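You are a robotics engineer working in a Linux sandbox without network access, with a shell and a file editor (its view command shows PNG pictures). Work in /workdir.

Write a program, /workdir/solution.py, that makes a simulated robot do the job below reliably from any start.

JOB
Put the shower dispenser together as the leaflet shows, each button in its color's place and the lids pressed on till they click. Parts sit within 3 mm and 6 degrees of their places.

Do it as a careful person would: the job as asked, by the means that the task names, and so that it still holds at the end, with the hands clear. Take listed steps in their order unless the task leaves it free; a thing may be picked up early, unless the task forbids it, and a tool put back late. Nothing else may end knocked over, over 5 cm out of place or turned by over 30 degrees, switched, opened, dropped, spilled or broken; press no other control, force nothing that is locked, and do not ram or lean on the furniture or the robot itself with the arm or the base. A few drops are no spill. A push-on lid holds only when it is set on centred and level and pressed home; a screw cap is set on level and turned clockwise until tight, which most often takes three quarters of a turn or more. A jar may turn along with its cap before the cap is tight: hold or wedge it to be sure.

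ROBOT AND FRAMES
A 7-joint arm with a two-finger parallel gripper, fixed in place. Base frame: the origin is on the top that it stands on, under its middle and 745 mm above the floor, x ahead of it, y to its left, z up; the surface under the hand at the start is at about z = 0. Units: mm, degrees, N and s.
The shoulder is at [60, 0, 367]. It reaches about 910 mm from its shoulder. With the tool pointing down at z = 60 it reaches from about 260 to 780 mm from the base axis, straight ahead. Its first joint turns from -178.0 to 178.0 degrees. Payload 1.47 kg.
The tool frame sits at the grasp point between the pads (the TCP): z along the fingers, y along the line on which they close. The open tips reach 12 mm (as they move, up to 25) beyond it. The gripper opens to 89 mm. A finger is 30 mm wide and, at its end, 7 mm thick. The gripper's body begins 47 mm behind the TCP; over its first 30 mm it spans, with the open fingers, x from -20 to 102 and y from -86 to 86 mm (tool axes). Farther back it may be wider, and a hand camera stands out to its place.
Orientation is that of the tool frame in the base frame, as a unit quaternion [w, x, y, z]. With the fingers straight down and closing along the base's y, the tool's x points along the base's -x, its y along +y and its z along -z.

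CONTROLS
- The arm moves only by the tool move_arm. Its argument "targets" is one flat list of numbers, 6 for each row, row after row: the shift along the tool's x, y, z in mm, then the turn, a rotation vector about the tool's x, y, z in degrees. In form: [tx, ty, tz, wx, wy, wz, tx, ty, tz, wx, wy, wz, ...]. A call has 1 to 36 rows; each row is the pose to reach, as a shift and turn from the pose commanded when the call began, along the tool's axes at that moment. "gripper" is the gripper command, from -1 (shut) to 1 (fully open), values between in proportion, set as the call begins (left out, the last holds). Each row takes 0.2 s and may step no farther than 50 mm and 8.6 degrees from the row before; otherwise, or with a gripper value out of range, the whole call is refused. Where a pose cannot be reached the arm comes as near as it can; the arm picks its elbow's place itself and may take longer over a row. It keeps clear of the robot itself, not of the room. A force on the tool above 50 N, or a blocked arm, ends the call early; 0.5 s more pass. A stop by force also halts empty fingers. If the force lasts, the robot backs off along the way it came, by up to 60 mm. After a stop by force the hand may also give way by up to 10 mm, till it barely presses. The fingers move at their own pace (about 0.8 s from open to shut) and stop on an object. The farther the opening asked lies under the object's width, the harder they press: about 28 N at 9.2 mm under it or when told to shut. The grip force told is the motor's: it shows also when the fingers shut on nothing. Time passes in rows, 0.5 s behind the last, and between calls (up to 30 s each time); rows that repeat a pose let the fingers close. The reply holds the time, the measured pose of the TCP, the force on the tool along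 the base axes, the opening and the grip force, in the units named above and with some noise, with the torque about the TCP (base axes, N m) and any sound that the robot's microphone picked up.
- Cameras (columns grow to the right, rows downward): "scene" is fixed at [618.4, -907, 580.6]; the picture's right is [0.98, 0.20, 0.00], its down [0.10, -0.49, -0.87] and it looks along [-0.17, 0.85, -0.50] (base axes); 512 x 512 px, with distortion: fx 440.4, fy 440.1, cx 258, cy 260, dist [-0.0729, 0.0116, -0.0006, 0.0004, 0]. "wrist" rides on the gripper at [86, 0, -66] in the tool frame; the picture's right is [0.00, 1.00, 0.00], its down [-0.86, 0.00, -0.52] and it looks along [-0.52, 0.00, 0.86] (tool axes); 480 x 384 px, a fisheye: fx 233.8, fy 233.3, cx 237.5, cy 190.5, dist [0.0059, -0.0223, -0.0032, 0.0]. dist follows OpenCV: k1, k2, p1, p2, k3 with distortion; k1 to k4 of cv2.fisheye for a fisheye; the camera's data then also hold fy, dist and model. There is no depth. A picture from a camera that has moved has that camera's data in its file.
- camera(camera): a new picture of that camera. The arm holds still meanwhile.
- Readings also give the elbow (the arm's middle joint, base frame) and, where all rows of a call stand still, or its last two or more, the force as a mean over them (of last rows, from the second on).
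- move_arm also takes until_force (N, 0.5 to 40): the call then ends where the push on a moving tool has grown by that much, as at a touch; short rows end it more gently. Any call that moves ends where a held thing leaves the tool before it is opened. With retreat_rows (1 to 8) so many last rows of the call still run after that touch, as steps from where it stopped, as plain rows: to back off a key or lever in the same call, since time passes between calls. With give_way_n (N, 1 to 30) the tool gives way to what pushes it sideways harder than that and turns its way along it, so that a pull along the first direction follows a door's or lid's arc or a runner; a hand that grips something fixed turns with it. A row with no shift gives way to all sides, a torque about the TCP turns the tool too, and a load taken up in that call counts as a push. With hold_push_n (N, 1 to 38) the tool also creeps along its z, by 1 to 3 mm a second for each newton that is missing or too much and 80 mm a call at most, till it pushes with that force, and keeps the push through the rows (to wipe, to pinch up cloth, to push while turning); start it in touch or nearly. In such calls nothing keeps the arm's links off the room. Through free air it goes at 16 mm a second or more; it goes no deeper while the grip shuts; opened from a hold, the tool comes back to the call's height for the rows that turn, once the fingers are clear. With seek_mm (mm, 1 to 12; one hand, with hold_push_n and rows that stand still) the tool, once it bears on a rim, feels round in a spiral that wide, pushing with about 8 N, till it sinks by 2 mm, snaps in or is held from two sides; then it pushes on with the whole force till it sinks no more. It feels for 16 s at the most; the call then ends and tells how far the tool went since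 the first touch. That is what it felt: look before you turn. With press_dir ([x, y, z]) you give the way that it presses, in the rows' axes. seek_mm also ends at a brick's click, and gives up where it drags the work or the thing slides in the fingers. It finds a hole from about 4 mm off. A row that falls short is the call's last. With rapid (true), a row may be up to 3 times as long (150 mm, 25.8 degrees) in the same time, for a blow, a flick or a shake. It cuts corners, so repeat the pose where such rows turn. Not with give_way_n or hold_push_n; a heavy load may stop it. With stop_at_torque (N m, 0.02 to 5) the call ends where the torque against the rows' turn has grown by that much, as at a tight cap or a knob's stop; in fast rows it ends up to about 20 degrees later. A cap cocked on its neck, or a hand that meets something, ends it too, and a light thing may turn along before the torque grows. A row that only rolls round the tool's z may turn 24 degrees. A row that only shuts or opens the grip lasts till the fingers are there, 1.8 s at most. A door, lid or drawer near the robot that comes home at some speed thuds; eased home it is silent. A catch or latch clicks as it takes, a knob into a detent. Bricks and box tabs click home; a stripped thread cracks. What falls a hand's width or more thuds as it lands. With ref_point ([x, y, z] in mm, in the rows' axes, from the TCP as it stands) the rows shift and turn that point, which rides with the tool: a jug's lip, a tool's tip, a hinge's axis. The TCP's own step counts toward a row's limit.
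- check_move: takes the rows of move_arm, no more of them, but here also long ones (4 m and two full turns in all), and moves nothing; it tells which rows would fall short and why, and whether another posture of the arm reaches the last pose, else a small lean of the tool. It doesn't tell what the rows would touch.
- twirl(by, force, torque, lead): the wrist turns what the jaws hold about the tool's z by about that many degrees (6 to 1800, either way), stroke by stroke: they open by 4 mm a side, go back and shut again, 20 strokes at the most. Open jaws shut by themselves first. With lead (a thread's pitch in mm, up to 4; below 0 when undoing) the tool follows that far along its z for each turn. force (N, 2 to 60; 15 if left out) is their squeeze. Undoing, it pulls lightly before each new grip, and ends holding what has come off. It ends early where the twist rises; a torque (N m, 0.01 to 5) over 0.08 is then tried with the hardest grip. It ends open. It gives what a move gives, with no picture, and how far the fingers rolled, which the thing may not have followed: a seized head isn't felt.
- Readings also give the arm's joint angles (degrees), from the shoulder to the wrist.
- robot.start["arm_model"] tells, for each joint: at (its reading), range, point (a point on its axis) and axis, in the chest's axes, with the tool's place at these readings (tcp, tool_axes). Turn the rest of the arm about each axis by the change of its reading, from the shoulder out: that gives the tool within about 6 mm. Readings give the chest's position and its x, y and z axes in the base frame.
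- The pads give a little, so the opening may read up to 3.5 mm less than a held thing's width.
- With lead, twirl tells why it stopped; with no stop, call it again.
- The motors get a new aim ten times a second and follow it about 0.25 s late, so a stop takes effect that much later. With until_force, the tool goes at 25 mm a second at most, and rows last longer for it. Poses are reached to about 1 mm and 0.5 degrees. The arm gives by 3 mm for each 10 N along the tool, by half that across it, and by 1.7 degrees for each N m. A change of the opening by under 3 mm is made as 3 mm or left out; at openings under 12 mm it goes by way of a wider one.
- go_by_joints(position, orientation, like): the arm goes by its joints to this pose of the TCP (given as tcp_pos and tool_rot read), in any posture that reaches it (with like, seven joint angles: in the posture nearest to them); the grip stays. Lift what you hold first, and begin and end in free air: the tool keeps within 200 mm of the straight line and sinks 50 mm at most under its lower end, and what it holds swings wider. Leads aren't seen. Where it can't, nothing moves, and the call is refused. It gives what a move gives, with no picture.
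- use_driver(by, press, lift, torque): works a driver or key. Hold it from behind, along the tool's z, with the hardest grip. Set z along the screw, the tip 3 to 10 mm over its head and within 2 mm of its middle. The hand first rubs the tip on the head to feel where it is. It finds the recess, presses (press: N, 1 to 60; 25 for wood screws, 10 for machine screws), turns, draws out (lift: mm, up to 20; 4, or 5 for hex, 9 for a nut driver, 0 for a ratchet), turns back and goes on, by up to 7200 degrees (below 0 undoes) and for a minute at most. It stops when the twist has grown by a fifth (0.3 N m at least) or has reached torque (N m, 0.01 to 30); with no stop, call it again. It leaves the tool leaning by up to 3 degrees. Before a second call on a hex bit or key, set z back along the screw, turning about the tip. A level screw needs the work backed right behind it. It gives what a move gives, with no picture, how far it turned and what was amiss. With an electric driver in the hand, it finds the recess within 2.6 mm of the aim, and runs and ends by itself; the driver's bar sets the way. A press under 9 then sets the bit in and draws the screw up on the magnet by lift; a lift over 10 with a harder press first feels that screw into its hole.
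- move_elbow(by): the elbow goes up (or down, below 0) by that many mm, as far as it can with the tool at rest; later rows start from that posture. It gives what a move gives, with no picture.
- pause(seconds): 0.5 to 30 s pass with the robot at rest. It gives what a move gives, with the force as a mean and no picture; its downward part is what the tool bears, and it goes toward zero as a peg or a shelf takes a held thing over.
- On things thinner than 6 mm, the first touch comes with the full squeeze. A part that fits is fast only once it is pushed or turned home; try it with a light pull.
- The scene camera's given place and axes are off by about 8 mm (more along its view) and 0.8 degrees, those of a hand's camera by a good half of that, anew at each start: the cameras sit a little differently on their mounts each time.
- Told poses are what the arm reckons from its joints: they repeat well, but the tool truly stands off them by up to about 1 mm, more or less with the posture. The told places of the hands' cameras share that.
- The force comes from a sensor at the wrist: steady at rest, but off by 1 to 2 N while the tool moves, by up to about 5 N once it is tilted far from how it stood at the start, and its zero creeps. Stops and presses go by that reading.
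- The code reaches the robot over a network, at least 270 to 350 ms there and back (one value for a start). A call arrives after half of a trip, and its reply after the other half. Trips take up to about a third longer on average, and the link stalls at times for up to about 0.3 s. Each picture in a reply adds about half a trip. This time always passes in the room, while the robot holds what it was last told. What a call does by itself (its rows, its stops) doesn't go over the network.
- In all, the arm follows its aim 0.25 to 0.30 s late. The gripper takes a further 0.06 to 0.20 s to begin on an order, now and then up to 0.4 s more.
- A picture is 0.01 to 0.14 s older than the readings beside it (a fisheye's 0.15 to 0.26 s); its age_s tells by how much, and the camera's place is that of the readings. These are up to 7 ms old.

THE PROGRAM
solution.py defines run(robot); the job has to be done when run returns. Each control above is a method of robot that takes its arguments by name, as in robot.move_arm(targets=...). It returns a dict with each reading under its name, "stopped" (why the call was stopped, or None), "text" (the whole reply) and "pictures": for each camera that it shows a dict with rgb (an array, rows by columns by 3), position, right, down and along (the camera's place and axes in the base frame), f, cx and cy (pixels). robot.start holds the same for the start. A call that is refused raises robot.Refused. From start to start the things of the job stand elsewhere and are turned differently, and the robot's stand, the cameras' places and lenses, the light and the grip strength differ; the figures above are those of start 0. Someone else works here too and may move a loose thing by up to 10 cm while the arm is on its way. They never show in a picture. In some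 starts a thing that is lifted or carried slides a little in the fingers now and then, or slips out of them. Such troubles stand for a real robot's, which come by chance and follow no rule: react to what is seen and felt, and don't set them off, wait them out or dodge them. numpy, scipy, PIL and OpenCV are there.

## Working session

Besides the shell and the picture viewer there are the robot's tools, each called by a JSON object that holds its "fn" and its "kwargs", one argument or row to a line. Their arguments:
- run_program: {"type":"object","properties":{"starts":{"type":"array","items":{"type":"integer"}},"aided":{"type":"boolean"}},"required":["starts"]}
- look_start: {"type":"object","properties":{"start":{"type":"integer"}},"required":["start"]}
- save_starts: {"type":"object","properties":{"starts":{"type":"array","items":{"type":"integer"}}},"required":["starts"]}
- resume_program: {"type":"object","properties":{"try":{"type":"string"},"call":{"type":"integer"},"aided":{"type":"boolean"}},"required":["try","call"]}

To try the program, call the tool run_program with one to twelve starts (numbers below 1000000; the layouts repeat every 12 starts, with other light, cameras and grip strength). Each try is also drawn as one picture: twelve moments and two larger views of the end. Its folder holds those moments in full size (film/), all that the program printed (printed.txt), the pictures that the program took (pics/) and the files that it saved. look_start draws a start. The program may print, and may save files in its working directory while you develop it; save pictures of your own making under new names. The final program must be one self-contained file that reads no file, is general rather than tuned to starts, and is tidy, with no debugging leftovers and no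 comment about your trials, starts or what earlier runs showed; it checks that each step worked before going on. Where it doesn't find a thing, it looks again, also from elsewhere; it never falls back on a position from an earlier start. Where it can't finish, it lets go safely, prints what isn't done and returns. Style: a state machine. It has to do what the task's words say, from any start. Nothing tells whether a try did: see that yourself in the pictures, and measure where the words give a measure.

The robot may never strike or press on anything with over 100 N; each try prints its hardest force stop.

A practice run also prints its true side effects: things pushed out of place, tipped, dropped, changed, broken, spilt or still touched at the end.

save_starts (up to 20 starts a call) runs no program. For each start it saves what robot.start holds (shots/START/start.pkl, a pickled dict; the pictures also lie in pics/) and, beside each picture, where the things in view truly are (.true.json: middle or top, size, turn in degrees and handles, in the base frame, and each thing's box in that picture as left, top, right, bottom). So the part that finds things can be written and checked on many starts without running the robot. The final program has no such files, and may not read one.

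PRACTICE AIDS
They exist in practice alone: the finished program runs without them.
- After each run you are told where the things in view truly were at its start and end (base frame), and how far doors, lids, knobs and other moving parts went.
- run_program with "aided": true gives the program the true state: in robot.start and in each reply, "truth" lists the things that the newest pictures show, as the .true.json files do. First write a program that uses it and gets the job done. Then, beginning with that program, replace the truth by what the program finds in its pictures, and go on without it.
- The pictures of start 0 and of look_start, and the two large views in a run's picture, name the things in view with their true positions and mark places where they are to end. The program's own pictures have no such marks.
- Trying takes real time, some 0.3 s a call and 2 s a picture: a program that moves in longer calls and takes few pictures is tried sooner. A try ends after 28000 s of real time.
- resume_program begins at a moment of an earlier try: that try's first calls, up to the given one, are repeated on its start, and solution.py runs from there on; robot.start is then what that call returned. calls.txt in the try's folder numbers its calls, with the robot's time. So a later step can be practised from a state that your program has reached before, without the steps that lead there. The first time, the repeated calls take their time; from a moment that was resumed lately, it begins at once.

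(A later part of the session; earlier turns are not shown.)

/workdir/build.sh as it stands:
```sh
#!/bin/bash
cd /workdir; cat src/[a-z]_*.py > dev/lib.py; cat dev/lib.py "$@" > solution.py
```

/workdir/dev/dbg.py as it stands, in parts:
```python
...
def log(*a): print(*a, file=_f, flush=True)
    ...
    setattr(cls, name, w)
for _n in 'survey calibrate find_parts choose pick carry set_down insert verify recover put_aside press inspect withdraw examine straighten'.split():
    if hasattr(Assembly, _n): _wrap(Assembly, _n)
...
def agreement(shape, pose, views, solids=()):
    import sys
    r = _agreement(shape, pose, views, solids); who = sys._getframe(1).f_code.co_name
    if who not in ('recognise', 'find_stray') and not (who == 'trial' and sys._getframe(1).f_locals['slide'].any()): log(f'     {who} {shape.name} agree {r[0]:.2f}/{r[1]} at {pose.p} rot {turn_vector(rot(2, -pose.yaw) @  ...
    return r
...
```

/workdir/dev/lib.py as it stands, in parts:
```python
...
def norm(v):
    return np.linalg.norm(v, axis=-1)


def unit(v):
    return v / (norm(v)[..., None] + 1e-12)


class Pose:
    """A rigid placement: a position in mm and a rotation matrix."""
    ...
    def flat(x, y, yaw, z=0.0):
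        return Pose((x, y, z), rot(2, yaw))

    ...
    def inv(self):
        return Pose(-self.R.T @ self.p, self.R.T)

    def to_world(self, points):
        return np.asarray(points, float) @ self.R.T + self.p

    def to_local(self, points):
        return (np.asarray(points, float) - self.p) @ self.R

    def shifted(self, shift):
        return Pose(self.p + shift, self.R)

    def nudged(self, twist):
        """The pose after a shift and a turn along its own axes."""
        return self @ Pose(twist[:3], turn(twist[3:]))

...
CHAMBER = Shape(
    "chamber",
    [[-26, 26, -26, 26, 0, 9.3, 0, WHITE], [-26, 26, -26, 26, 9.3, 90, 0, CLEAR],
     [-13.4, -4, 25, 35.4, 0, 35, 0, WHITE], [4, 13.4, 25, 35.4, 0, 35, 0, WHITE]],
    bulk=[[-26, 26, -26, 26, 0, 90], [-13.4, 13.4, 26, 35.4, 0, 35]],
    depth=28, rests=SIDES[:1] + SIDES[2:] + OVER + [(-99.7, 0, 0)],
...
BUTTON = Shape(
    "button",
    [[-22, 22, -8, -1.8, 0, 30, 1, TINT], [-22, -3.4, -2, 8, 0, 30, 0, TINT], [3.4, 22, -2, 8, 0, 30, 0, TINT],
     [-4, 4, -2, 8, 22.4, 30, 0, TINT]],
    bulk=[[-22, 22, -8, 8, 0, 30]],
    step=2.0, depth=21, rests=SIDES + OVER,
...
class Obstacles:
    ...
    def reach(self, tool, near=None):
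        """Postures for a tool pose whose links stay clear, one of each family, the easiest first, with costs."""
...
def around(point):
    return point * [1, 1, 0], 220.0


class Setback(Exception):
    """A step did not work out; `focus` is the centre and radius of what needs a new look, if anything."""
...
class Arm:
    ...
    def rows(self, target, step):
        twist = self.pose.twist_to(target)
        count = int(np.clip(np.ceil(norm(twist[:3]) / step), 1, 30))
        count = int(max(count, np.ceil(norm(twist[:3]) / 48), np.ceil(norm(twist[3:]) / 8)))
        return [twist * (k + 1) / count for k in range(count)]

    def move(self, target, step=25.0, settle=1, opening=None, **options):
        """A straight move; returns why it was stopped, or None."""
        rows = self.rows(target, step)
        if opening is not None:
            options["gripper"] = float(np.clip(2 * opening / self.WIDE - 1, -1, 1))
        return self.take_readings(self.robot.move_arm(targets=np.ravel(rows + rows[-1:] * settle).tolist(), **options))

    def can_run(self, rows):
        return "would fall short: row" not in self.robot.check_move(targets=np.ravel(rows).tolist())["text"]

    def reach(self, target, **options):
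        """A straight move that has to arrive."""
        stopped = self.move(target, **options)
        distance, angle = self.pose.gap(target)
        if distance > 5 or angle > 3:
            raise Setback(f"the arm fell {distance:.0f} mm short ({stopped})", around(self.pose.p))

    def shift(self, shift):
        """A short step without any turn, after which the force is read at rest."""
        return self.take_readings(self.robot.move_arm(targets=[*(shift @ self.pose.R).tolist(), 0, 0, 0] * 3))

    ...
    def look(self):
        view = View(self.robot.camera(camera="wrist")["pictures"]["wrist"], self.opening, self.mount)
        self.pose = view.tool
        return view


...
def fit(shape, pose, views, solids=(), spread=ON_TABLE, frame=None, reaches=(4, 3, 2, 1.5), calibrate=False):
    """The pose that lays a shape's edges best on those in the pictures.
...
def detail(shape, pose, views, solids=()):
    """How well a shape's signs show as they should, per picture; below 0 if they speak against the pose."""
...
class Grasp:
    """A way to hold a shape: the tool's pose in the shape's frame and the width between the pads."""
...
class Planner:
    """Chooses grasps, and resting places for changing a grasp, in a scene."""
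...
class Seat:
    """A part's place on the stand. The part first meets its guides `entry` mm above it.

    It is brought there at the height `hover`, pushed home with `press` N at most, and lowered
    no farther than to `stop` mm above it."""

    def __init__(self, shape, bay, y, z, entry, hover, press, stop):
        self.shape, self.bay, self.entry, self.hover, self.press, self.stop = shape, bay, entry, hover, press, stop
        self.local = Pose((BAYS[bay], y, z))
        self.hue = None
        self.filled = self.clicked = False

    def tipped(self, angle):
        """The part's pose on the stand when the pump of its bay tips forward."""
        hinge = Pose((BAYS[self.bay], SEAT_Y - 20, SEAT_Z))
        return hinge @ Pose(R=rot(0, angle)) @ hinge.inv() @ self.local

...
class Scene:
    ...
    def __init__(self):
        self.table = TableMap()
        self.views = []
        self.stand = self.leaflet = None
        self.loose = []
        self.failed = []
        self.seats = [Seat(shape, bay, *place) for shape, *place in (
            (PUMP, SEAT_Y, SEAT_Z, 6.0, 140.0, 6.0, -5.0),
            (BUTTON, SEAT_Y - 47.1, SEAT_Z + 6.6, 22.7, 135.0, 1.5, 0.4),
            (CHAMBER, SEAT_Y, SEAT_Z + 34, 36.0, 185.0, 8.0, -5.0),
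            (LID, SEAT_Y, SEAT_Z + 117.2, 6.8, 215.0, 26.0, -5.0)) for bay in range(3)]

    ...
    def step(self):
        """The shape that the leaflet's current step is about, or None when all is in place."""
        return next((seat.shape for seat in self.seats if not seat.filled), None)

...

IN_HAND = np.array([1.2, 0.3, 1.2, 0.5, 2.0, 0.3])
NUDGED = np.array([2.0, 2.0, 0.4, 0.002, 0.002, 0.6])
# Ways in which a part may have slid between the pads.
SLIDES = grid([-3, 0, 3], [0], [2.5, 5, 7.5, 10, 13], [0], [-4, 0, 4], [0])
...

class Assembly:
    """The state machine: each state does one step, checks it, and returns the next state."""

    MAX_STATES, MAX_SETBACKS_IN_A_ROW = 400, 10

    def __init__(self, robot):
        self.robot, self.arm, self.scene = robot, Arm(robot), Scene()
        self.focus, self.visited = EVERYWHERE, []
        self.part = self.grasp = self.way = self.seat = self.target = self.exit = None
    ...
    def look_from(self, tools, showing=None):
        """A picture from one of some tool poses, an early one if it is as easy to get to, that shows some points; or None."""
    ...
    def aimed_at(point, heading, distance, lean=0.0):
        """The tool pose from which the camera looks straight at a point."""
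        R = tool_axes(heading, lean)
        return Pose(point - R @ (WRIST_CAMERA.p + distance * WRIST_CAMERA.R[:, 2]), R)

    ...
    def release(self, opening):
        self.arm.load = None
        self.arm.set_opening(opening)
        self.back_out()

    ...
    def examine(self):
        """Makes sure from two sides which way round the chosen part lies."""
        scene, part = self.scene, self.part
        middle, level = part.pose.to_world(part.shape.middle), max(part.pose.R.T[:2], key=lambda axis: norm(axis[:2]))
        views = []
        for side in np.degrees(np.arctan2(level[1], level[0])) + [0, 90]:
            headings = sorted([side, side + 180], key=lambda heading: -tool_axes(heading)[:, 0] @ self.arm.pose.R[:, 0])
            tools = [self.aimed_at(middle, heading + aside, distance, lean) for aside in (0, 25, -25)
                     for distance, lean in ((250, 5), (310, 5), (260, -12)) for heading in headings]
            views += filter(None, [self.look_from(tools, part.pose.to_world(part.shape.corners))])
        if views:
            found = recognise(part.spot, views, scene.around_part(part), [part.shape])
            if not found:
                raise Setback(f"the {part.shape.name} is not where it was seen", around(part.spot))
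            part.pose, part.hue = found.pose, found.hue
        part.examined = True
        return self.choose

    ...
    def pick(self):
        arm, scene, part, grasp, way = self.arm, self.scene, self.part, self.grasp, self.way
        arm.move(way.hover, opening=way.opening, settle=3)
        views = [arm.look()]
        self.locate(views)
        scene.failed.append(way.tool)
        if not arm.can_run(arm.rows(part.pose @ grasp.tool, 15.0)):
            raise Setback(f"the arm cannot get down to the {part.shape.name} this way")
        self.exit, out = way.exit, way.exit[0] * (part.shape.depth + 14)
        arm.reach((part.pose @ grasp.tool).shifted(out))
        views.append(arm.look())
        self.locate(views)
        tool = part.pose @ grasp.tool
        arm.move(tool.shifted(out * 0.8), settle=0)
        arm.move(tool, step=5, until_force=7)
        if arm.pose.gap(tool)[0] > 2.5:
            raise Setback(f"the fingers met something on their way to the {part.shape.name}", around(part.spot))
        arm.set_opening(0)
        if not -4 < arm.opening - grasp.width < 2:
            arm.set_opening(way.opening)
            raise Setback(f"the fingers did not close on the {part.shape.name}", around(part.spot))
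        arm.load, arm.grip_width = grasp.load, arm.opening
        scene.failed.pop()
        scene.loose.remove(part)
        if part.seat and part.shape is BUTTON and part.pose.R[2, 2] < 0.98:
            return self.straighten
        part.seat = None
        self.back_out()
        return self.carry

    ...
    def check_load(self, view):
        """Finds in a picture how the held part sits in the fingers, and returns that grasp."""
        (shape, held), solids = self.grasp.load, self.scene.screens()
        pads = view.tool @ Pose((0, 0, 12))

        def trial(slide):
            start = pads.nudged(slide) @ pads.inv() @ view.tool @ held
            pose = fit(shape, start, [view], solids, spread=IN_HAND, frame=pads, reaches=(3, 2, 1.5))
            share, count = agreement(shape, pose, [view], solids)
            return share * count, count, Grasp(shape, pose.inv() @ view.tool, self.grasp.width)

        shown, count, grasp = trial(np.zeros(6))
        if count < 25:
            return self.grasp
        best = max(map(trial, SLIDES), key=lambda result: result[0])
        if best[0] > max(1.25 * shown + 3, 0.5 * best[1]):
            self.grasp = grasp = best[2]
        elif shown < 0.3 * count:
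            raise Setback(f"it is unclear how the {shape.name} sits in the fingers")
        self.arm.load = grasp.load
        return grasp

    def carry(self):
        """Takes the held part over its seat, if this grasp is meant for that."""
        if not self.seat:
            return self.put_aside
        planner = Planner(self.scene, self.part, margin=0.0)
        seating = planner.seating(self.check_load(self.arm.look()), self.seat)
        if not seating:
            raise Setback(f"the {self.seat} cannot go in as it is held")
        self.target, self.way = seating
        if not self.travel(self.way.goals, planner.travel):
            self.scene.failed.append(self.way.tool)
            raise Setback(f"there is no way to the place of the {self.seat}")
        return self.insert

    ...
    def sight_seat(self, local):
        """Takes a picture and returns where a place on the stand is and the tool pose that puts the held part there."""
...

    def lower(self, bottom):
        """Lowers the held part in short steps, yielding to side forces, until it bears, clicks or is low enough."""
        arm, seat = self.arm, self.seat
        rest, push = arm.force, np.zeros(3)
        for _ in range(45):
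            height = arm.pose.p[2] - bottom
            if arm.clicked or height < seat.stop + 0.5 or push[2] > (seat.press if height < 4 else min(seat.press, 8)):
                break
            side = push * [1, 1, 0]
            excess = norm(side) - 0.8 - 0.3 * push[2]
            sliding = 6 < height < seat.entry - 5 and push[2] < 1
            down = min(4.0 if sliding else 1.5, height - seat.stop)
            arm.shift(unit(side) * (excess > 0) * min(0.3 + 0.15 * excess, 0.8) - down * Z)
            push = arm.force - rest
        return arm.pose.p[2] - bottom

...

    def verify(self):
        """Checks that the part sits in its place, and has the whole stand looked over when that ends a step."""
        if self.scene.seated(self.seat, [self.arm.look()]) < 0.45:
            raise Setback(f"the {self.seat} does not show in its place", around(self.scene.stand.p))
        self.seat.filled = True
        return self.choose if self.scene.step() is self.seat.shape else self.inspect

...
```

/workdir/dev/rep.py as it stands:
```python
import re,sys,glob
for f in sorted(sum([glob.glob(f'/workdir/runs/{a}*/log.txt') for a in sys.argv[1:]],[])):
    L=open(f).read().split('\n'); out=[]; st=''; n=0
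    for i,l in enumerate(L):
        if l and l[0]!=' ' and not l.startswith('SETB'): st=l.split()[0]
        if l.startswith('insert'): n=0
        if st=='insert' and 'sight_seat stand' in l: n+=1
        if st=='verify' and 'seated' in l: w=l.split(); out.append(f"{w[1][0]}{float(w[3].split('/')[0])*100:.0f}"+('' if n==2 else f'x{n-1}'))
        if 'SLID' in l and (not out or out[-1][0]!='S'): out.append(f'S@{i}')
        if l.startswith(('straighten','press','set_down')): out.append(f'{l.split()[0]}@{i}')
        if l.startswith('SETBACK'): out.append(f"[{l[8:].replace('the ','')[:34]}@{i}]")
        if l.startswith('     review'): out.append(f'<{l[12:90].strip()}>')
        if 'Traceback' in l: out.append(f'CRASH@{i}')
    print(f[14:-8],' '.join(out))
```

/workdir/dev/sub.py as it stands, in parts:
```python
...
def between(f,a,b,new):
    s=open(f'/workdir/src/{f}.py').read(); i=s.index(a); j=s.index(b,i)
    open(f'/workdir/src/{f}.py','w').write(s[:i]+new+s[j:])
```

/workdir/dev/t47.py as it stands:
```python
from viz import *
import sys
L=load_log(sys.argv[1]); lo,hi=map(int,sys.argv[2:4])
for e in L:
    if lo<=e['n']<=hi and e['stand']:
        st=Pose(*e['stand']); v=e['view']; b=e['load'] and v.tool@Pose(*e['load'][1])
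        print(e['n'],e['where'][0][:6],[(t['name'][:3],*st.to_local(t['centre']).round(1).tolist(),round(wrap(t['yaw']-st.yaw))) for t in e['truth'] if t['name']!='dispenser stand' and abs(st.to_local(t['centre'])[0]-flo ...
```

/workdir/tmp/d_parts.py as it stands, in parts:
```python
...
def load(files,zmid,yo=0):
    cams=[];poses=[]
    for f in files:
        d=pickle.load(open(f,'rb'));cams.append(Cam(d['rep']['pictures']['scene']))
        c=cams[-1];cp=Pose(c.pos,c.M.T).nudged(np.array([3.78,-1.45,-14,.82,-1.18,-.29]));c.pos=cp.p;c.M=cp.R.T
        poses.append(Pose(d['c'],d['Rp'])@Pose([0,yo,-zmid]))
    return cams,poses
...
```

```bash
cd /workdir && export OMP_NUM_THREADS=1 && python - <<'E'
import sys; sys.path.insert(0,'dev'); from sub import *
sub('k_job','IN_HAND = np.array([1.2, 0.3, 1.2, 0.5, 2.0, 0.3])','IN_HAND = np.array([0.8, 0.3, 0.8, 0.5, 1.5, 0.3])')
between('k_job','# Ways in which a part may have slid','class Assembly','''# How far a part may have slid down between the pads.
SLIDES = (2, 4, 6, 8, 10, 12.5, 15)
# Offsets on the stand at which a part is tried, one after another, until it goes in.
SEARCH = [(0, 0), (0, -1.5), (0, 1.5), (-1.8, -0.5), (1.8, -0.5), (0, -3), (0, 3)]


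''')
sub('k_job','''            start = pads.nudged(slide) @ pads.inv() @ view.tool @ held
            pose = fit(shape, start, [view], solids, spread=IN_HAND, frame=pads, reaches=(3, 2, 1.5))
''','''            pose = fit(shape, (view.tool @ held).shifted(-slide * Z), [view], solids, IN_HAND, pads, reaches=(3, 2, 1.5))
''')
sub('k_job','trial(np.zeros(6))','trial(0)')
sub('k_job','max(1.25 * shown + 3, 0.5 * best[1])','max(1.2 * shown + 2.5, 0.45 * best[1])')
sub('k_job','''        planner = Planner(self.scene, self.part, margin=0.0)
        seating = planner.seating(self.check_load(self.arm.look()), self.seat)
''','''        view, planner = self.arm.look(), Planner(self.scene, self.part, margin=0.0)
        grasp = self.check_load(view)
        if grasp.shape is BUTTON:
            held, turned = view.tool @ grasp.load[1], Pose.flat(0, 0, 180)
            if detail(BUTTON, held @ turned, [view]) > detail(BUTTON, held, [view]) + 2.8:
                self.grasp = grasp = Grasp(BUTTON, turned @ grasp.tool, grasp.width)
                self.arm.load = grasp.load
        seating = planner.seating(grasp, self.seat)
''')
between('k_job','            tools = [self.aimed_at(middle, heading + aside','        if views:','''            for stances in (((250, 8), (310, 8), (260, 0), (280, 22)), ((260, -12),)):
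                tools = [self.aimed_at(middle, heading + aside, *stance)
                         for aside in (0, 25, -25) for stance in stances for heading in headings]
                if view := self.look_from(tools, part.pose.to_world(part.shape.corners)):
                    views.append(view)
                    break
''')
between('k_job','    def lower(self, bottom):','    def verify(self):','''    def lower(self, bottom, rest):
        """Lowers the held part in short steps, yielding to side forces, until it bears, clicks or is low enough.

        `bottom` is the height of the TCP with the part seated, and `rest` the force that is read in free air."""
        arm, seat = self.arm, self.seat
        for _ in range(45):
            height, push = arm.pose.p[2] - bottom, arm.force - rest
            if arm.clicked or height < seat.stop + 0.5 or push[2] > (seat.press if height < 4 else min(seat.press, 8)):
                break
            side = push * [1, 1, 0]
            excess = norm(side) - 0.8 - 0.3 * push[2]
            sliding = 6 < height < seat.entry - 5 and push[2] < 1
            down = min(4.0 if sliding else 1.5, height - seat.stop)
            arm.shift(unit(side) * (excess > 0) * min(0.3 + 0.15 * excess, 0.8) - down * Z)
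        return arm.pose.p[2] - bottom

    def level_pump(self, tool):
        """Presses with the held button on the spigot of its pump, which a failed try leaves tipped in its rim."""
        raised = tool.shifted(48 * Z)
        over = raised.shifted(52 * self.scene.stand.R[:, 1])
        self.arm.reach(raised)
        self.arm.reach(over)
        self.arm.move(over.shifted(-18 * Z), step=2, until_force=5)
        self.arm.reach(over)
        self.arm.reach(raised)

    def ease_back(self, rest):
        """Eases a button that is on its pump backwards until the pump is felt to stand, so that it cannot topple."""
        back = self.scene.stand.R[:, 1]
        for _ in range(10):
            if (rest - self.arm.force) @ back > 0.8:
                break
            self.arm.shift(1.2 * back)
        self.arm.shift(-1.2 * back)

    def insert(self):
        arm, scene, seat = self.arm, self.scene, self.seat
        local = scene.stand.inv() @ self.target
        target, tool = self.sight_seat(local)
        scene.failed.append(self.way.tool)
        if not arm.can_run(arm.rows(tool, 15.0)):
            raise Setback(f"the arm cannot get down to the place of the {seat} this way")
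        self.exit, arm.clicked = self.way.exit, False
        for x, y in SEARCH:
            arm.reach(tool.shifted((seat.entry + 12) * Z))
            target, tool = self.sight_seat(local)
            for _ in range(2):
                arm.shift(target.p + scene.stand.R @ [x, y - seat.lead, seat.entry + 3] - (arm.pose @ arm.load[1]).p)
            rest = arm.force
            short = self.lower(arm.pose.p[2] - (arm.pose @ arm.load[1]).p[2] + target.p[2], rest)
            if arm.clicked or short < 3:
                break
            arm.shift((seat.entry + 5 - short) * Z)
            if seat.shape is BUTTON:
                self.level_pump(tool)
        else:
            raise Setback(f"the {seat} stopped {short:.0f} mm short of its seat", around(scene.stand.p))
        scene.failed.pop()
        seat.clicked = arm.clicked
        arm.shift(max(arm.force[2] - rest[2] - 1.5, 0) * 0.3 * Z)
        if seat.shape is BUTTON:
            self.ease_back(rest)
        self.release(self.way.opening)
        return self.verify

''')
sub('k_job','''        arm.load, arm.grip_width = grasp.load, arm.opening
''','''        miss = tool.to_local(arm.pose.p) * [1, 0, 1]
        self.grasp = Grasp(part.shape, grasp.tool @ Pose(miss), grasp.width)
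        arm.load, arm.grip_width = self.grasp.load, arm.opening
''')
sub('j_scene','''    It is brought there at the height `hover`, pushed home with `press` N at most, and lowered
    no farther than to `stop` mm above it."""

    def __init__(self, shape, bay, y, z, entry, hover, press, stop):
        self.shape, self.bay, self.entry, self.hover, self.press, self.stop = shape, bay, entry, hover, press, stop
''','''    It is brought there at the height `hover`, aimed `lead` mm in front of it, pushed home with
    `press` N at most, and lowered no farther than to `stop` mm above it."""

    def __init__(self, shape, bay, y, z, entry, hover, lead, press, stop):
        self.shape, self.bay = shape, bay
        self.entry, self.hover, self.lead, self.press, self.stop = entry, hover, lead, press, stop
''')
sub('j_scene','140.0, 6.0','140.0, 0.2, 6.0'); sub('j_scene','135.0, 1.5','135.0, 1.2, 1.5'); sub('j_scene','185.0, 8.0','185.0, 0.0, 8.0'); sub('j_scene','215.0, 26.0','215.0, 0.0, 26.0')
E
sed -i "s/sys._getframe(1).f_locals\['slide'\].any()/sys._getframe(1).f_locals['slide']/; s/withdraw examine straighten/withdraw examine straighten level_pump ease_back/" dev/dbg.py
cat > dev/tw_miss.py <<'E'
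def tweak(job):
    ins = Assembly.insert
    def insert(self):
        global SEARCH
        keep = SEARCH
        if self.seat.shape is BUTTON: SEARCH = [[(0, 4.0)], [(2.5, 2.5)], [(0, -3.0)]][self.seat.bay] + keep
        try: return ins(self)
        finally: SEARCH = keep
    Assembly.insert = insert
    ch = Assembly.choose
    Assembly.choose = lambda self: None if self.scene.step() is CHAMBER else ch(self)
E
./build.sh dev/dbg.py dev/tw_miss.py; python -c "import solution"; rm -f log.txt; grep -n "state" runs/030_start37/log.txt | head -12; grep -n -B1 -A1 "review xxx\.\.\." runs/030_start37/log.txt runs/030_start35/log.txt | cut -c1-120
python - <<'E'
import pickle,numpy as np
L=pickle.load(open('/workdir/runs/027_start34/log.pkl','rb'))
for e in L:
    if e['load'] and e['load'][0]=='button' and e['where'][0]=='carry': print(e['n'],[(t['name'],t['centre'],t['yaw']) for t in e['truth'] if 'button' in t['name'] and t['centre'][2]>90], np.degrees(np.arctan2(e['part'][1][1][1,0],e['part'][1][1][0,0])))
E
```

```text
53:   state 44
60:   state 48
105:   state 78
112:   state 82
151:   state 107
158:   state 111
215:   state 157
223:   state 162
245:   state 178
252:   state 182
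332:   state 235
339:   state 239
runs/030_start37/log.txt-330-     seated pump agree 0.73/411 at [270.6 249.6  51.5] rot [ 0.2 -0.2] yaw 3.2
runs/030_start37/log.txt:331:     review xxx......... []
runs/030_start37/log.txt-332-   state 235
--
runs/030_start35/log.txt-221-     seated pump agree 0.69/386 at [-19.1 553.5  50.7] rot [-0.   0.2] yaw -37.6
runs/030_start35/log.txt:222:     review xxx......... []
runs/030_start35/log.txt-223-   state 154
164 [('purple button', [368.0, 122.0, 134.0], 118.0)] 118.32341119652415
265 [('orange button', [341.0, -31.0, 134.0], -180.0)] -179.35119149607138
352 [('green button', [-224.0, 209.0, 135.0], 66.0)] -113.80668337545355
381 [('green button', [370.0, 0.0, 135.0], -90.0)] -90.28428010199622
```

```bash
cd /workdir && echo "    restore(job, '030_start37', 235)" >> dev/tw_miss.py && ./build.sh dev/dbg.py dev/tw_miss.py
```

```text
(no output)
```

{"fn": "resume_program", "kwargs": {
  "try": "030_start37",
  "call": 235,
  "aided": true
}}

```text
start 37: the program ran to its end; ended at 773 s after 228 calls; force stops 0; side effects: none; picture: runs/031_start37/film.png
truly, at the start (base frame, mm): dispenser stand middle [351.0, 242.0, 61.0], turned 3.0 degrees; pump middle [376.0, 81.0, 21.0], turned 63.0 degrees; soap chamber middle [502.0, 438.0, 45.0], turned -139.0 degrees; pump middle [275.0, 375.0, 21.0], turned 68.0 degrees; purple button middle [-44.0, 391.0, 15.0], turned 151.0 degrees; soap chamber middle [716.0, 312.0, 45.0], turned -109.0 degrees; pump middle [91.0, 237.0, 21.0], turned 63.0 degrees; green button middle [38.0, 381.0, 15.0], turned -24.0 degrees; soap chamber middle [829.0, 157.0, 45.0], turned -127.0 degrees; chamber lid middle [572.0, 342.0, 11.0], turned -37.0 degrees; chamber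 lid middle [390.0, 410.0, 11.0], turned -142.0 degrees; chamber lid middle [494.0, 88.0, 11.0], turned -162.0 degrees
truly, at the end (base frame, mm): dispenser stand middle [351.0, 242.0, 61.0], turned 3.0 degrees; pump middle [351.0, 240.0, 71.0], turned 3.0 degrees; orange button middle [274.0, 203.0, 72.0], turned 3.0 degrees; soap chamber middle [502.0, 438.0, 45.0], turned -139.0 degrees; pump middle [429.0, 245.0, 71.0], turned 3.0 degrees; purple button middle [353.0, 207.0, 73.0], turned 3.0 degrees; soap chamber middle [716.0, 312.0, 45.0], turned -109.0 degrees; pump middle [273.0, 236.0, 71.0], turned 3.0 degrees; green button middle [430.0, 212.0, 73.0], turned 3.0 degrees; soap chamber middle [829.0, 157.0, 45.0], turned -127.0 degrees; chamber lid middle [572.0, 342.0, 11.0], turned -37.0 degrees; chamber lid middle [390.0, 410.0, 11.0], turned -142.0 degrees; chamber lid middle [494.0, 88.0, 11.0], turned -162.0 degrees
Not done: left chamber, middle chamber, right chamber, left lid, middle lid, right lid.
```

```bash
cd /workdir && export OMP_NUM_THREADS=1 && python dev/rep.py 031; awk '/^insert/{p=1} /^choose/{p=0} p' runs/031_start37/log.txt | grep -vE "look [0-9]|trial|sight_seat" | sed -e 's/move_arm  ->//; s/ w44.0//' | cut -c1-100 | awk '/^(level|ease|insert|verify)/{for(i=3;i>=1;i--) if(b[i]) print b[i]; print; n=7; delete b; next} n>0{print; n--; next} {b[3]=b[2]; b[2]=b[1]; b[1]=$0}' | head -120; for x in -78 0 78; do python dev/t47.py 031_start37 0 999 $x | grep -E "sight|verify" | grep -E "'(ora|pur|gre)'" | cut -c1-130; done
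```

```text
031_start37 b82 b90 b84 <xxxxxx...... []>
insert t=461 button right button
     held  [-4.2  0.  31.6] [-13.9  -0.1   0. ]
   #255 463s  [428.9 214.6 123. ] F[-0.4  0.  -0.9] 
     held  [-4.2  0.  31.7] [-13.8  -0.1   0. ]
   #257 465s  [428.3 211.  113.6] F[-0.5 -0.2 -0.9] 
   #258 467s  [430.  210.9 114.6] F[-0.6  0.2 -1.2] 
   #259 468s  [429.6 210.8 112.8] F[-0.6 -0.2 -1. ] 
   #260 470s  [429.7 210.7 111.1] F[-0.3 -0.1 -0.8] 
   #265 477s  [429.5 211.1  98.4] F[-0.3  0.1 -0.8] 
   #266 479s  [430.  211.1  96.2] F[-2.2 -1.4  4.5] 
   #267 480s  [429.7 211.  113.7] F[-0.2  0.  -0.6] 
level_pump t=480 button right button
   #268 481s  [429.  214.9 136.6] F[-0.2 -0.1 -0.9] 
   #269 483s  [426.6 266.6 136.3] F[-0.3 -0.3 -0.9] 
   #270 486s move_arm {'until_force': 5} -> [426.7 266.6 124.7] F[-0.7 -0.3  0. ] stopped in row 8: 
   #271 487s  [426.2 266.9 136.1] F[-0.4  0.1 -0.8] 
   #272 488s  [429.2 214.1 136.5] F[-0.4  0.  -0.9] 
   #273 490s  [429.2 215.3 123.3] F[-0.2  0.1 -0.6] 
     held  [-4.2  0.  31.6] [-13.9  -0.1   0. ]
   #287 509s  [429.4 213.7  90.6] F[-0.6  0.3 -0.6] 
   #288 511s  [429.3 213.6  88.3] F[-0.5  0.  -0.5] 
   #289 512s  [429.3 213.6  88.4] F[-0.6  0.  -0.2] 
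ease_back t=512 button right button
   #290 514s  [429.3 213.8  88.5] F[-0.6 -2.5  1. ] 
   #291 515s  [429.3 213.9  88.6] F[-0.3  0.   0.1] 
   #292 518s move_arm {'gripper': 0.34983127109111356} -> [429.3 213.8  88.5] F[-0.3  0.2 -0.4] w60.
   #293 519s  [429.4 213.8 166.5] F[-0.4  0.3 -0.6] w60.1 
verify t=519 button right button
     seated button agree 0.82/85 at [429.4 210.9  56.3] rot [ 0.9 -0. ] yaw 3.6
   state 294
insert t=563 button left button
     held  [ 4.1 -0.  30.9] [15.  0. -0.]
   #321 565s  [272.8 198.9 122. ] F[-0.6  0.4 -0.3] 
     held  [ 4.6 -0.  30.3] [15.5  0.1 -0. ]
   #323 567s  [272.9 202.4 112. ] F[-0.6  0.2 -0.2] 
   #324 569s  [273.6 203.1 113. ] F[-0.5  0.2 -0.3] 
   #325 570s  [273.5 203.3 111.8] F[-0.4  0.1 -0.3] 
   #326 572s  [273.5 203.2 109.9] F[-0.4  0.1  0.5] 
   #327 573s  [273.5 203.2 108.9] F[-0.5  0.2  0.1] 
   #328 575s  [273.8 202.7 107.3] F[ 0.1 -1.5  2.1] 
   #329 576s  [273.8 202.2 114.1] F[-0.4  0.3 -0.6] 
level_pump t=576 button left button
   #330 577s  [274.  200.2 135. ] F[-0.5  0.2 -0.6] 
   #331 579s  [271.  251.9 134.9] F[-0.5  0.2 -0.2] 
   #332 581s move_arm {'until_force': 5} -> [270.3 251.6 126.5] F[-0.6  0.4  0.5] stopped in row 7: 
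   #333 582s  [272.1 250.9 134.5] F[-0.6  0.1 -0.4] 
   #334 584s  [273.3 199.8 135.5] F[-0.7  0.3 -0.5] 
   #335 585s  [273.4 199.1 121.8] F[-0.6  0.6 -0.4] 
     held  [ 4.4 -0.  30.3] [15.3  0.1 -0. ]
   #346 601s  [273.8 198.7  95.9] F[-0.7  0.3 -0.2] 
   #347 602s  [274.3 198.8  94.6] F[-1.6 -1.8  8.8] 
   #348 604s  [273.9 198.9 111.6] F[-0.3  0.3 -0.3] 
level_pump t=604 button left button
   #349 605s  [274.  199.2 135.2] F[-0.2  0.5 -0.5] 
   #350 607s  [270.5 251.5 135.1] F[-0.4  0.3 -0.2] 
   #351 609s move_arm {'until_force': 5} -> [271.1 251.3 123.3] F[-0.7 -0.2  1. ] stopped in row 9: 
   #352 611s  [270.9 251.2 135.3] F[-0.6  0.2 -0.2] 
   #353 612s  [273.6 199.8 134.3] F[-0.6  0.4 -0.3] 
   #354 614s  [274.  200.2 121.8] F[-0.4 -0.1 -0.4] 
     held  [ 4.6 -0.  30.2] [15.8  0.1 -0. ]
   #368 633s  [274.2 197.3  89.1] F[-0.1  1.5 -0.4] 
   #369 635s  [274.1 197.   87.5] F[-0.8  0.3 -0.2] 
   #370 636s  [274.2 197.1  87.5] F[-0.5  0.   0. ] 
ease_back t=636 button left button
   #371 638s  [274.2 198.5  87.8] F[-0.5 -0.4  0. ] 
   #372 639s  [274.1 199.   88.2] F[-0.6 -2.8  1.2] 
   #373 641s  [274.1 198.7  87.9] F[-0.8 -1.3  2.1] 
   #374 643s move_arm {'gripper': 0.34983127109111356} -> [274.1 198.7  87.8] F[-0.7 -0.1 -0.3] w60.
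   #375 645s  [274.1 198.7 164.2] F[-0.5  0.1 -0.1] w60.1 
verify t=645 button left button
     seated button agree 0.90/85 at [274.4 203.1  57.7] rot [ 2.2 -0.1] yaw 3.3
   state 376
insert t=680 button middle button
     held  [-3.7  0.  30.6] [-14.7  -0.    0. ]
   #400 684s  [351.7 210.  121.1] F[-0.7 -0.1 -0.6] 
     held  [-3.5 -0.  30.6] [-14.3   0.   -0. ]
   #402 686s  [353.5 213.2 112.2] F[-0.4  0.  -0.4] 
   #403 687s  [353.4 213.2 113. ] F[-0.6  0.1 -0.7] 
   #404 689s  [353.4 213.1 111.9] F[-0.4  0.2 -0.7] 
   #405 690s  [353.4 213.3 110.9] F[-0.5  0.3  0.1] 
   #407 693s  [353.5 213.3 107.5] F[-0.9  0.1 -0.1] 
   #408 694s  [353.5 212.7 107.1] F[-0.5 -1.6  1.9] 
   #409 696s  [353.4 213.6 113.5] F[-0.4  0.4 -0.7] 
level_pump t=696 button middle button
   #410 697s  [351.2 211.  135.2] F[-0.5  0.5 -0.8] 
   #411 699s  [348.9 263.5 135.4] F[-0.5  0.1 -0.4] 
   #412 701s move_arm {'until_force': 5} -> [349.1 263.4 126.5] F[-0.8  0.   0.6] stopped in row 8: 
   #413 702s  [347.6 263.  135.7] F[-0.6  0.5 -0.6] 
   #414 704s  [352.  211.8 134.9] F[-0.7  0.5 -0.7] 
   #415 706s  [351.2 211.6 121.6] F[-0.5  0.3 -0.3] 
     held  [-3.7 -0.  30.6] [-14.6   0.   -0. ]
   #426 721s  [351.6 210.4  95.7] F[-0.7 -0.2 -0.5] 
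   #427 722s  [352.2 210.8  94.9] F[-1.9 -2.1  7.6] 
   #428 724s  [351.4 210.  111.4] F[-0.2  0.4 -0.7] 
level_pump t=724 button middle button
   #429 725s  [350.3 212.1 135.3] F[-0.4  0.2 -0.8] 
   #430 727s  [349.4 263.6 135.6] F[-0.3  0.2 -0.9] 
   #431 730s move_arm {'until_force': 5} -> [349.4 263.5 123.6] F[-0.6  0.4  0.3] stopped in row 9: 
   #432 731s  [348.  262.9 134.8] F[-0.3  0.6 -1.1] 
   #433 732s  [351.5 211.4 135.7] F[-0.2  0.4 -0.7] 
   #434 734s  [350.9 211.4 121.5] F[-0.2  0.3 -0.5] 
     held  [-3.5 -0.  30.6] [-14.4   0.   -0. ]
   #448 753s  [352.2 209.4  88.9] F[-0.6  0.4 -0.6] 
   #449 755s  [352.3 209.1  87.2] F[0.  0.  0.9] 
   #450 756s  [352.2 209.1  87.2] F[-0.2  0.4  0.9] 
ease_back t=756 button middle button
   #451 758s  [351.8 209.5  87.3] F[-1.2 -2.1  1.4] 
   #452 759s  [352.5 208.9  87.4] F[-0.3  0.6 -0.4] 
   #453 762s move_arm {'gripper': 0.34983127109111356} -> [352.5 208.8  87.4] F[-0.7  0.4 -0.8] w60.
   #454 763s  [351.7 209.3 165.3] F[-0.5  0.4 -0.6] w60.1 
verify t=763 button middle button
     seated button agree 0.84/85 at [352.9 207.2  57.7] rot [-0.1  0.2] yaw 3.4
inspect t=763 button middle button
   #456 766s go_by_joints  -> [335.8 203.1 230. ] F[-0.5  0.2 -0.5] w60.1  q [33, -16, 4, 151, 1, 45
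   #458 768s go_by_joints  -> [352.1 199.7 230.1] F[-0.7  0.3 -0.4] w60.1  q [38, -14, -4, 149, -1, 
   #460 770s go_by_joints  -> [376.4 213.3 230.3] F[-0.6  0.3 -0.1] w60.1  q [42, -8, -8, 144, -2, 4
     refit_stand stand agree 0.74/580 at [349.5 242.3   0. ] rot [0. 0.] yaw 3.0
     seated button agree 0.75/229 at [429.3 212.   57.6] rot [0.1 0.2] yaw 3.4
319 sight_ [('ora', -77.6, -35.1, 149.0, 0), ('pum', -76.8, -2.1, 71.0, 0)] [-77.18 -34.68 150.56]
322 sight_ [('ora', -78.6, -36.1, 105.0, 0), ('pum', -76.8, -2.1, 71.0, 0)] [-78.48 -35.23 106.28]
336 sight_ [('ora', -77.6, -35.1, 105.0, 0), ('pum', -76.8, -2.1, 72.0, 0)] [-77.47 -35.08 106.72]
355 sight_ [('ora', -77.5, -34.1, 106.0, 0), ('pum', -76.8, -2.1, 71.0, 0)] [-77.32 -34.01 106.9 ]
376 verify [('ora', -77.6, -35.1, 72.0, 0), ('pum', -76.8, -2.1, 71.0, 0)] None
398 sight_ [('ora', -77.6, -35.1, 72.0, 0), ('pum', -76.8, -2.1, 71.0, 0)] [ -0.18 -33.64 150.62]
401 sight_ [('ora', -77.6, -35.1, 72.0, 0), ('pum', -76.8, -2.1, 71.0, 0)] [  0.58 -36.41 106.06]
416 sight_ [('ora', -77.6, -35.1, 73.0, 0), ('pum', -76.8, -2.1, 71.0, 0)] [  0.15 -34.79 106.49]
435 sight_ [('ora', -77.6, -35.1, 73.0, 0), ('pum', -76.8, -2.1, 71.0, 0)] [ -0.02 -34.98 106.35]
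455 verify [('ora', -77.6, -35.1, 72.0, 0), ('pum', -76.8, -2.1, 71.0, 0)] None
398 sight_ [('pum', 1.3, -1.2, 71.0, 0), ('pur', 0.7, -33.2, 150.0, 0)] [ -0.18 -33.64 150.62]
401 sight_ [('pum', 1.3, -1.2, 71.0, 0), ('pur', 1.5, -36.3, 105.0, 0)] [  0.58 -36.41 106.06]
416 sight_ [('pum', 1.3, -1.2, 72.0, 1), ('pur', 0.6, -34.2, 105.0, 0)] [  0.15 -34.79 106.49]
435 sight_ [('pum', 1.3, -2.2, 71.0, 1), ('pur', 0.6, -34.2, 105.0, 0)] [ -0.02 -34.98 106.35]
455 verify [('pum', 1.3, -2.2, 71.0, 0), ('pur', 1.5, -35.3, 73.0, 0)] None
253 sight_ [('pum', 79.4, -1.3, 71.0, 0), ('gre', 78.7, -34.3, 149.0, 0)] [ 78.59 -34.51 150.5 ]
256 sight_ [('pum', 79.4, -1.3, 71.0, 0), ('gre', 78.6, -35.3, 105.0, 0)] [ 78.23 -35.32 106.24]
274 sight_ [('pum', 79.4, -2.3, 71.0, 0), ('gre', 78.7, -34.3, 106.0, 0)] [ 78.3  -34.03 106.51]
294 verify [('pum', 79.4, -2.3, 71.0, 0), ('gre', 78.6, -35.3, 71.0, 0)] None
319 sight_ [('pum', 79.4, -2.3, 71.0, 0), ('gre', 78.6, -35.3, 71.0, 0)] [-77.18 -34.68 150.56]
322 sight_ [('pum', 79.4, -2.3, 71.0, 0), ('gre', 78.6, -35.3, 71.0, 0)] [-78.48 -35.23 106.28]
336 sight_ [('pum', 79.4, -2.3, 71.0, 0), ('gre', 78.6, -35.3, 72.0, 0)] [-77.47 -35.08 106.72]
355 sight_ [('pum', 79.4, -1.3, 71.0, 0), ('gre', 78.7, -34.3, 72.0, 0)] [-77.32 -34.01 106.9 ]
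376 verify [('pum', 79.4, -1.3, 71.0, 0), ('gre', 78.7, -34.3, 73.0, 0)] None
398 sight_ [('pum', 79.4, -1.3, 71.0, 0), ('gre', 78.7, -34.3, 73.0, 0)] [ -0.18 -33.64 150.62]
401 sight_ [('pum', 79.4, -1.3, 71.0, 0), ('gre', 78.7, -34.3, 73.0, 0)] [  0.58 -36.41 106.06]
416 sight_ [('pum', 79.4, -1.3, 71.0, 0), ('gre', 78.7, -34.3, 73.0, 0)] [  0.15 -34.79 106.49]
435 sight_ [('pum', 79.4, -1.3, 71.0, 0), ('gre', 78.7, -34.3, 73.0, 0)] [ -0.02 -34.98 106.35]
455 verify [('pum', 79.4, -1.3, 71.0, 0), ('gre', 78.7, -34.3, 73.0, 0)] None
```

```bash
cd /workdir && export OMP_NUM_THREADS=1 && python - <<'E'
import sys; sys.path.insert(0,'dev'); from sub import *
between('k_job','    def level_pump(','    def ease_back(','')
sub('k_job','''            if seat.shape is BUTTON:
                self.level_pump(tool)
''','')
sub('k_job','SEARCH = [(0, 0), (0, -1.5), (0, 1.5), (-1.8, -0.5), (1.8, -0.5), (0, -3), (0, 3)]','SEARCH = [(0, 0), (0, -1.3), (0, 0), (0, 1.5), (-1.6, -0.5), (1.6, -0.5), (0, -2.8), (0, 2.8)]')
sub('j_scene','135.0, 1.2, 1.5','135.0, 1.4, 1.5')
E
./build.sh dev/dbg.py
```

```text
(no output)
```

{"fn": "run_program", "kwargs": {
  "starts": [37,36,39,40,41,42],
  "aided": true
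}}

```text
start 37: the program ran to its end; ended at 1027 s after 618 calls; force stops 0; side effects: none; picture: runs/032_start37/film.png
truly, at the start (base frame, mm): dispenser stand middle [351.0, 242.0, 61.0], turned 3.0 degrees; pump middle [376.0, 81.0, 21.0], turned 63.0 degrees; soap chamber middle [502.0, 438.0, 45.0], turned -139.0 degrees; pump middle [275.0, 375.0, 21.0], turned 68.0 degrees; purple button middle [-44.0, 391.0, 15.0], turned 151.0 degrees; soap chamber middle [716.0, 312.0, 45.0], turned -109.0 degrees; pump middle [91.0, 237.0, 21.0], turned 63.0 degrees; green button middle [38.0, 381.0, 15.0], turned -24.0 degrees; soap chamber middle [829.0, 157.0, 45.0], turned -127.0 degrees; chamber lid middle [572.0, 342.0, 11.0], turned -37.0 degrees; chamber lid middle [390.0, 410.0, 11.0], turned -142.0 degrees; chamber lid middle [494.0, 88.0, 11.0], turned -162.0 degrees
truly, at the end (base frame, mm): dispenser stand middle [351.0, 242.0, 61.0], turned 3.0 degrees; pump middle [351.0, 241.0, 71.0], turned 3.0 degrees; orange button middle [275.0, 203.0, 72.0], turned 3.0 degrees; soap chamber middle [350.0, 260.0, 129.0], turned 3.0 degrees; pump middle [429.0, 245.0, 71.0], turned 3.0 degrees; purple button middle [353.0, 208.0, 72.0], turned 3.0 degrees; soap chamber middle [428.0, 264.0, 129.0], turned 3.0 degrees; pump middle [273.0, 237.0, 71.0], turned 3.0 degrees; green button middle [430.0, 212.0, 72.0], turned 3.0 degrees; soap chamber middle [272.0, 256.0, 129.0], turned 3.0 degrees; chamber lid middle [272.0, 251.0, 178.0], turned 93.0 degrees; chamber lid middle [350.0, 255.0, 178.0], turned 3.0 degrees; chamber lid middle [428.0, 259.0, 178.0], turned -177.0 degrees
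The dispenser is put together.

start 36: the program ran to its end; ended at 1291 s after 716 calls; force stops 0; side effects: none; picture: runs/032_start36/film.png
truly, at the start (base frame, mm): dispenser stand middle [370.0, -154.0, 61.0], turned -135.0 degrees; pump middle [166.0, 87.0, 21.0], turned 149.0 degrees; orange button middle [184.0, 224.0, 15.0], turned -41.0 degrees; soap chamber middle [575.0, -181.0, 45.0], turned -52.0 degrees; pump middle [489.0, 175.0, 21.0], turned -90.0 degrees; purple button middle [541.0, -54.0, 15.0], turned -73.0 degrees; soap chamber middle [375.0, 34.0, 45.0], turned 143.0 degrees; pump middle [106.0, 272.0, 21.0], turned 122.0 degrees; green button middle [472.0, 70.0, 15.0], turned -26.0 degrees; soap chamber middle [782.0, -226.0, 45.0], turned 35.0 degrees; chamber lid middle [596.0, -329.0, 11.0], turned 35.0 degrees; chamber lid middle [757.0, -58.0, 11.0], turned 113.0 degrees; chamber lid middle [462.0, -289.0, 11.0], turned 172.0 degrees
truly, at the end (base frame, mm): dispenser stand middle [370.0, -154.0, 61.0], turned -135.0 degrees; pump middle [424.0, -97.0, 71.0], turned -135.0 degrees; orange button middle [400.0, -74.0, 72.0], turned -135.0 degrees; soap chamber middle [326.0, -221.0, 129.0], turned -135.0 degrees; pump middle [314.0, -207.0, 71.0], turned -135.0 degrees; purple button middle [345.0, -128.0, 72.0], turned -135.0 degrees; soap chamber middle [437.0, -110.0, 129.0], turned -135.0 degrees; pump middle [369.0, -152.0, 71.0], turned -135.0 degrees; green button middle [290.0, -183.0, 72.0], turned -135.0 degrees; soap chamber middle [382.0, -165.0, 129.0], turned -135.0 degrees; chamber lid middle [379.0, -162.0, 178.0], turned -135.0 degrees; chamber lid middle [323.0, -217.0, 178.0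], turned 45.0 degrees; chamber lid middle [434.0, -107.0, 178.0], turned -45.0 degrees
Setback: the pump slipped out of the fingers.
Setback: the pump is not where it was seen.
Setback: the chamber slipped out of the fingers.
Setback: the lid slipped out of the fingers.
The dispenser is put together.

start 39: the program ran to its end; ended at 1140 s after 653 calls; force stops 0; side effects: none; picture: runs/032_start39/film.png
truly, at the start (base frame, mm): dispenser stand middle [360.0, -45.0, 61.0], turned -57.0 degrees; pump middle [186.0, 195.0, 21.0], turned -111.0 degrees; orange button middle [139.0, 335.0, 15.0], turned -64.0 degrees; soap chamber middle [527.0, 114.0, 45.0], turned -17.0 degrees; pump middle [95.0, 280.0, 21.0], turned -104.0 degrees; purple button middle [459.0, 53.0, 15.0], turned -91.0 degrees; soap chamber middle [799.0, -299.0, 45.0], turned 128.0 degrees; pump middle [275.0, 134.0, 21.0], turned 24.0 degrees; green button middle [166.0, 367.0, 15.0], turned -51.0 degrees; soap chamber middle [588.0, -165.0, 45.0], turned 134.0 degrees; chamber lid middle [675.0, -227.0, 11.0], turned 44.0 degrees; chamber lid middle [465.0, -217.0, 11.0], turned 151.0 degrees; chamber lid middle [612.0, -471.0, 11.0], turned 149.0 degrees
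truly, at the end (base frame, mm): dispenser stand middle [360.0, -45.0, 61.0], turned -57.0 degrees; pump middle [359.0, -47.0, 71.0], turned -57.0 degrees; orange button middle [289.0, 1.0, 72.0], turned -57.0 degrees; soap chamber middle [417.0, -102.0, 129.0], turned -57.0 degrees; pump middle [317.0, 19.0, 71.0], turned -57.0 degrees; purple button middle [331.0, -65.0, 72.0], turned -57.0 degrees; soap chamber middle [325.0, 24.0, 129.0], turned 122.0 degrees; pump middle [401.0, -112.0, 71.0], turned -57.0 degrees; green button middle [373.0, -131.0, 72.0], turned -57.0 degrees; soap chamber middle [375.0, -37.0, 129.0], turned -57.0 degrees; chamber lid middle [371.0, -39.0, 178.0], turned 33.0 degrees; chamber lid middle [413.0, -105.0, 178.0], turned 33.0 degrees; chamber lid middle [329.0, 27.0, 178.0], turned -148.0 degrees
Setback: the chamber is not where it was seen.
The dispenser is put together.

start 40: the program ran to its end; ended at 968 s after 602 calls; force stops 0; side effects: none; picture: runs/032_start40/film.png
truly, at the start (base frame, mm): dispenser stand middle [456.0, 61.0, 61.0], turned 45.0 degrees; pump middle [249.0, 5.0, 21.0], turned -67.0 degrees; orange button middle [138.0, 368.0, 15.0], turned -26.0 degrees; soap chamber middle [577.0, -32.0, 45.0], turned 75.0 degrees; pump middle [278.0, -88.0, 21.0], turned -41.0 degrees; purple button middle [242.0, 291.0, 15.0], turned 152.0 degrees; soap chamber middle [715.0, -129.0, 45.0], turned -67.0 degrees; pump middle [329.0, 145.0, 21.0], turned 73.0 degrees; soap chamber middle [477.0, -174.0, 45.0], turned -4.0 degrees; chamber lid middle [382.0, -309.0, 11.0], turned -37.0 degrees; chamber lid middle [470.0, -401.0, 11.0], turned -19.0 degrees; chamber lid middle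 [751.0, -267.0, 11.0], turned 30.0 degrees
truly, at the end (base frame, mm): dispenser stand middle [456.0, 61.0, 61.0], turned 45.0 degrees; pump middle [458.0, 59.0, 71.0], turned 45.0 degrees; orange button middle [426.0, -19.0, 72.0], turned 45.0 degrees; soap chamber middle [500.0, 127.0, 129.0], turned 45.0 degrees; pump middle [402.0, 4.0, 71.0], turned 45.0 degrees; purple button middle [481.0, 35.0, 72.0], turned 45.0 degrees; soap chamber middle [444.0, 73.0, 129.0], turned 45.0 degrees; pump middle [513.0, 114.0, 71.0], turned 45.0 degrees; green button middle [537.0, 91.0, 72.0], turned 45.0 degrees; soap chamber middle [389.0, 18.0, 129.0], turned 45.0 degrees; chamber lid middle [503.0, 124.0, 178.0], turned -135.0 degrees; chamber lid middle [448.0, 69.0, 178.0], turned -135.0 degrees; chamber lid middle [393.0, 14.0, 178.0], turned 135.0 degrees; leaflet middle [335.0, 419.0, 133.0], turned -44.0 degrees
Setback: the button is not where it was seen.
The dispenser is put together.

start 41: the program ran to its end; ended at 1032 s after 599 calls; force stops 0; side effects: none; picture: runs/032_start41/film.png
truly, at the start (base frame, mm): dispenser stand middle [287.0, 301.0, 61.0], turned 88.0 degrees; pump middle [230.0, 106.0, 21.0], turned 7.0 degrees; orange button middle [130.0, 315.0, 15.0], turned 148.0 degrees; soap chamber middle [570.0, 506.0, 45.0], turned -50.0 degrees; pump middle [-184.0, 304.0, 21.0], turned 11.0 degrees; soap chamber middle [543.0, 362.0, 45.0], turned -61.0 degrees; pump middle [-95.0, 280.0, 21.0], turned 149.0 degrees; green button middle [165.0, 398.0, 15.0], turned -95.0 degrees; soap chamber middle [594.0, 221.0, 45.0], turned -142.0 degrees; chamber lid middle [452.0, 3.0, 11.0], turned -52.0 degrees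; chamber lid middle [356.0, 55.0, 11.0], turned 171.0 degrees; chamber lid middle [419.0, 193.0, 11.0], turned -132.0 degrees
truly, at the end (base frame, mm): dispenser stand middle [287.0, 301.0, 61.0], turned 88.0 degrees; pump middle [293.0, 379.0, 71.0], turned 88.0 degrees; orange button middle [319.0, 222.0, 72.0], turned 88.0 degrees; soap chamber middle [271.0, 302.0, 129.0], turned 88.0 degrees; pump middle [286.0, 223.0, 71.0], turned 88.0 degrees; purple button middle [323.0, 300.0, 72.0], turned 88.0 degrees; soap chamber middle [274.0, 380.0, 129.0], turned 88.0 degrees; pump middle [289.0, 301.0, 71.0], turned 88.0 degrees; green button middle [326.0, 378.0, 72.0], turned 88.0 degrees; soap chamber middle [268.0, 224.0, 129.0], turned 88.0 degrees; chamber lid middle [279.0, 379.0, 178.0], turned 88.0 degrees; chamber lid middle [273.0, 224.0, 178.0], turned -92.0 degrees; chamber lid middle [276.0, 301.0, 178.0], turned -92.0 degrees
The dispenser is put together.

start 42: the program ran to its end; ended at 1085 s after 662 calls; force stops 0; side effects: none; picture: runs/032_start42/film.png
truly, at the start (base frame, mm): dispenser stand middle [346.0, -238.0, 61.0], turned 93.0 degrees; pump middle [186.0, -70.0, 21.0], turned -91.0 degrees; orange button middle [330.0, -7.0, 15.0], turned -133.0 degrees; soap chamber middle [398.0, -424.0, 45.0], turned -32.0 degrees; pump middle [268.0, 192.0, 21.0], turned -141.0 degrees; purple button middle [237.0, -286.0, 15.0], turned 129.0 degrees; soap chamber middle [226.0, -714.0, 45.0], turned 79.0 degrees; pump middle [249.0, 112.0, 21.0], turned -90.0 degrees; green button middle [391.0, 164.0, 15.0], turned -98.0 degrees; soap chamber middle [214.0, -602.0, 45.0], turned -135.0 degrees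; chamber lid middle [124.0, -225.0, 11.0], turned 157.0 degrees; chamber lid middle [176.0, -479.0, 11.0], turned 84.0 degrees; chamber lid middle [171.0, -381.0, 11.0], turned 81.0 degrees; leaflet middle [545.0, -29.0, 133.0], turned -91.0 degrees
truly, at the end (base frame, mm): dispenser stand middle [346.0, -238.0, 61.0], turned 93.0 degrees; pump middle [353.0, -316.0, 71.0], turned 93.0 degrees; orange button middle [386.0, -315.0, 72.0], turned 93.0 degrees; soap chamber middle [334.0, -317.0, 129.0], turned 94.0 degrees; pump middle [344.0, -161.0, 71.0], turned 93.0 degrees; purple button middle [382.0, -237.0, 72.0], turned 93.0 degrees; soap chamber middle [330.0, -240.0, 129.0], turned 93.0 degrees; pump middle [348.0, -239.0, 71.0], turned 93.0 degrees; green button middle [377.0, -159.0, 72.0], turned 93.0 degrees; soap chamber middle [325.0, -161.0, 129.0], turned 93.0 degrees; chamber lid middle [335.0, -239.0, 178.0], turned -177.0 degrees; chamber lid middle [330.0, -161.0, 178.0], turned 93.0 degrees; chamber lid middle [339.0, -317.0, 178.0], turned -86.0 degrees; leaflet middle [545.0, -29.0, 133.0], turned -91.0 degrees
Setback: the arm cannot get down to the pump this way.
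The dispenser is put together.
```

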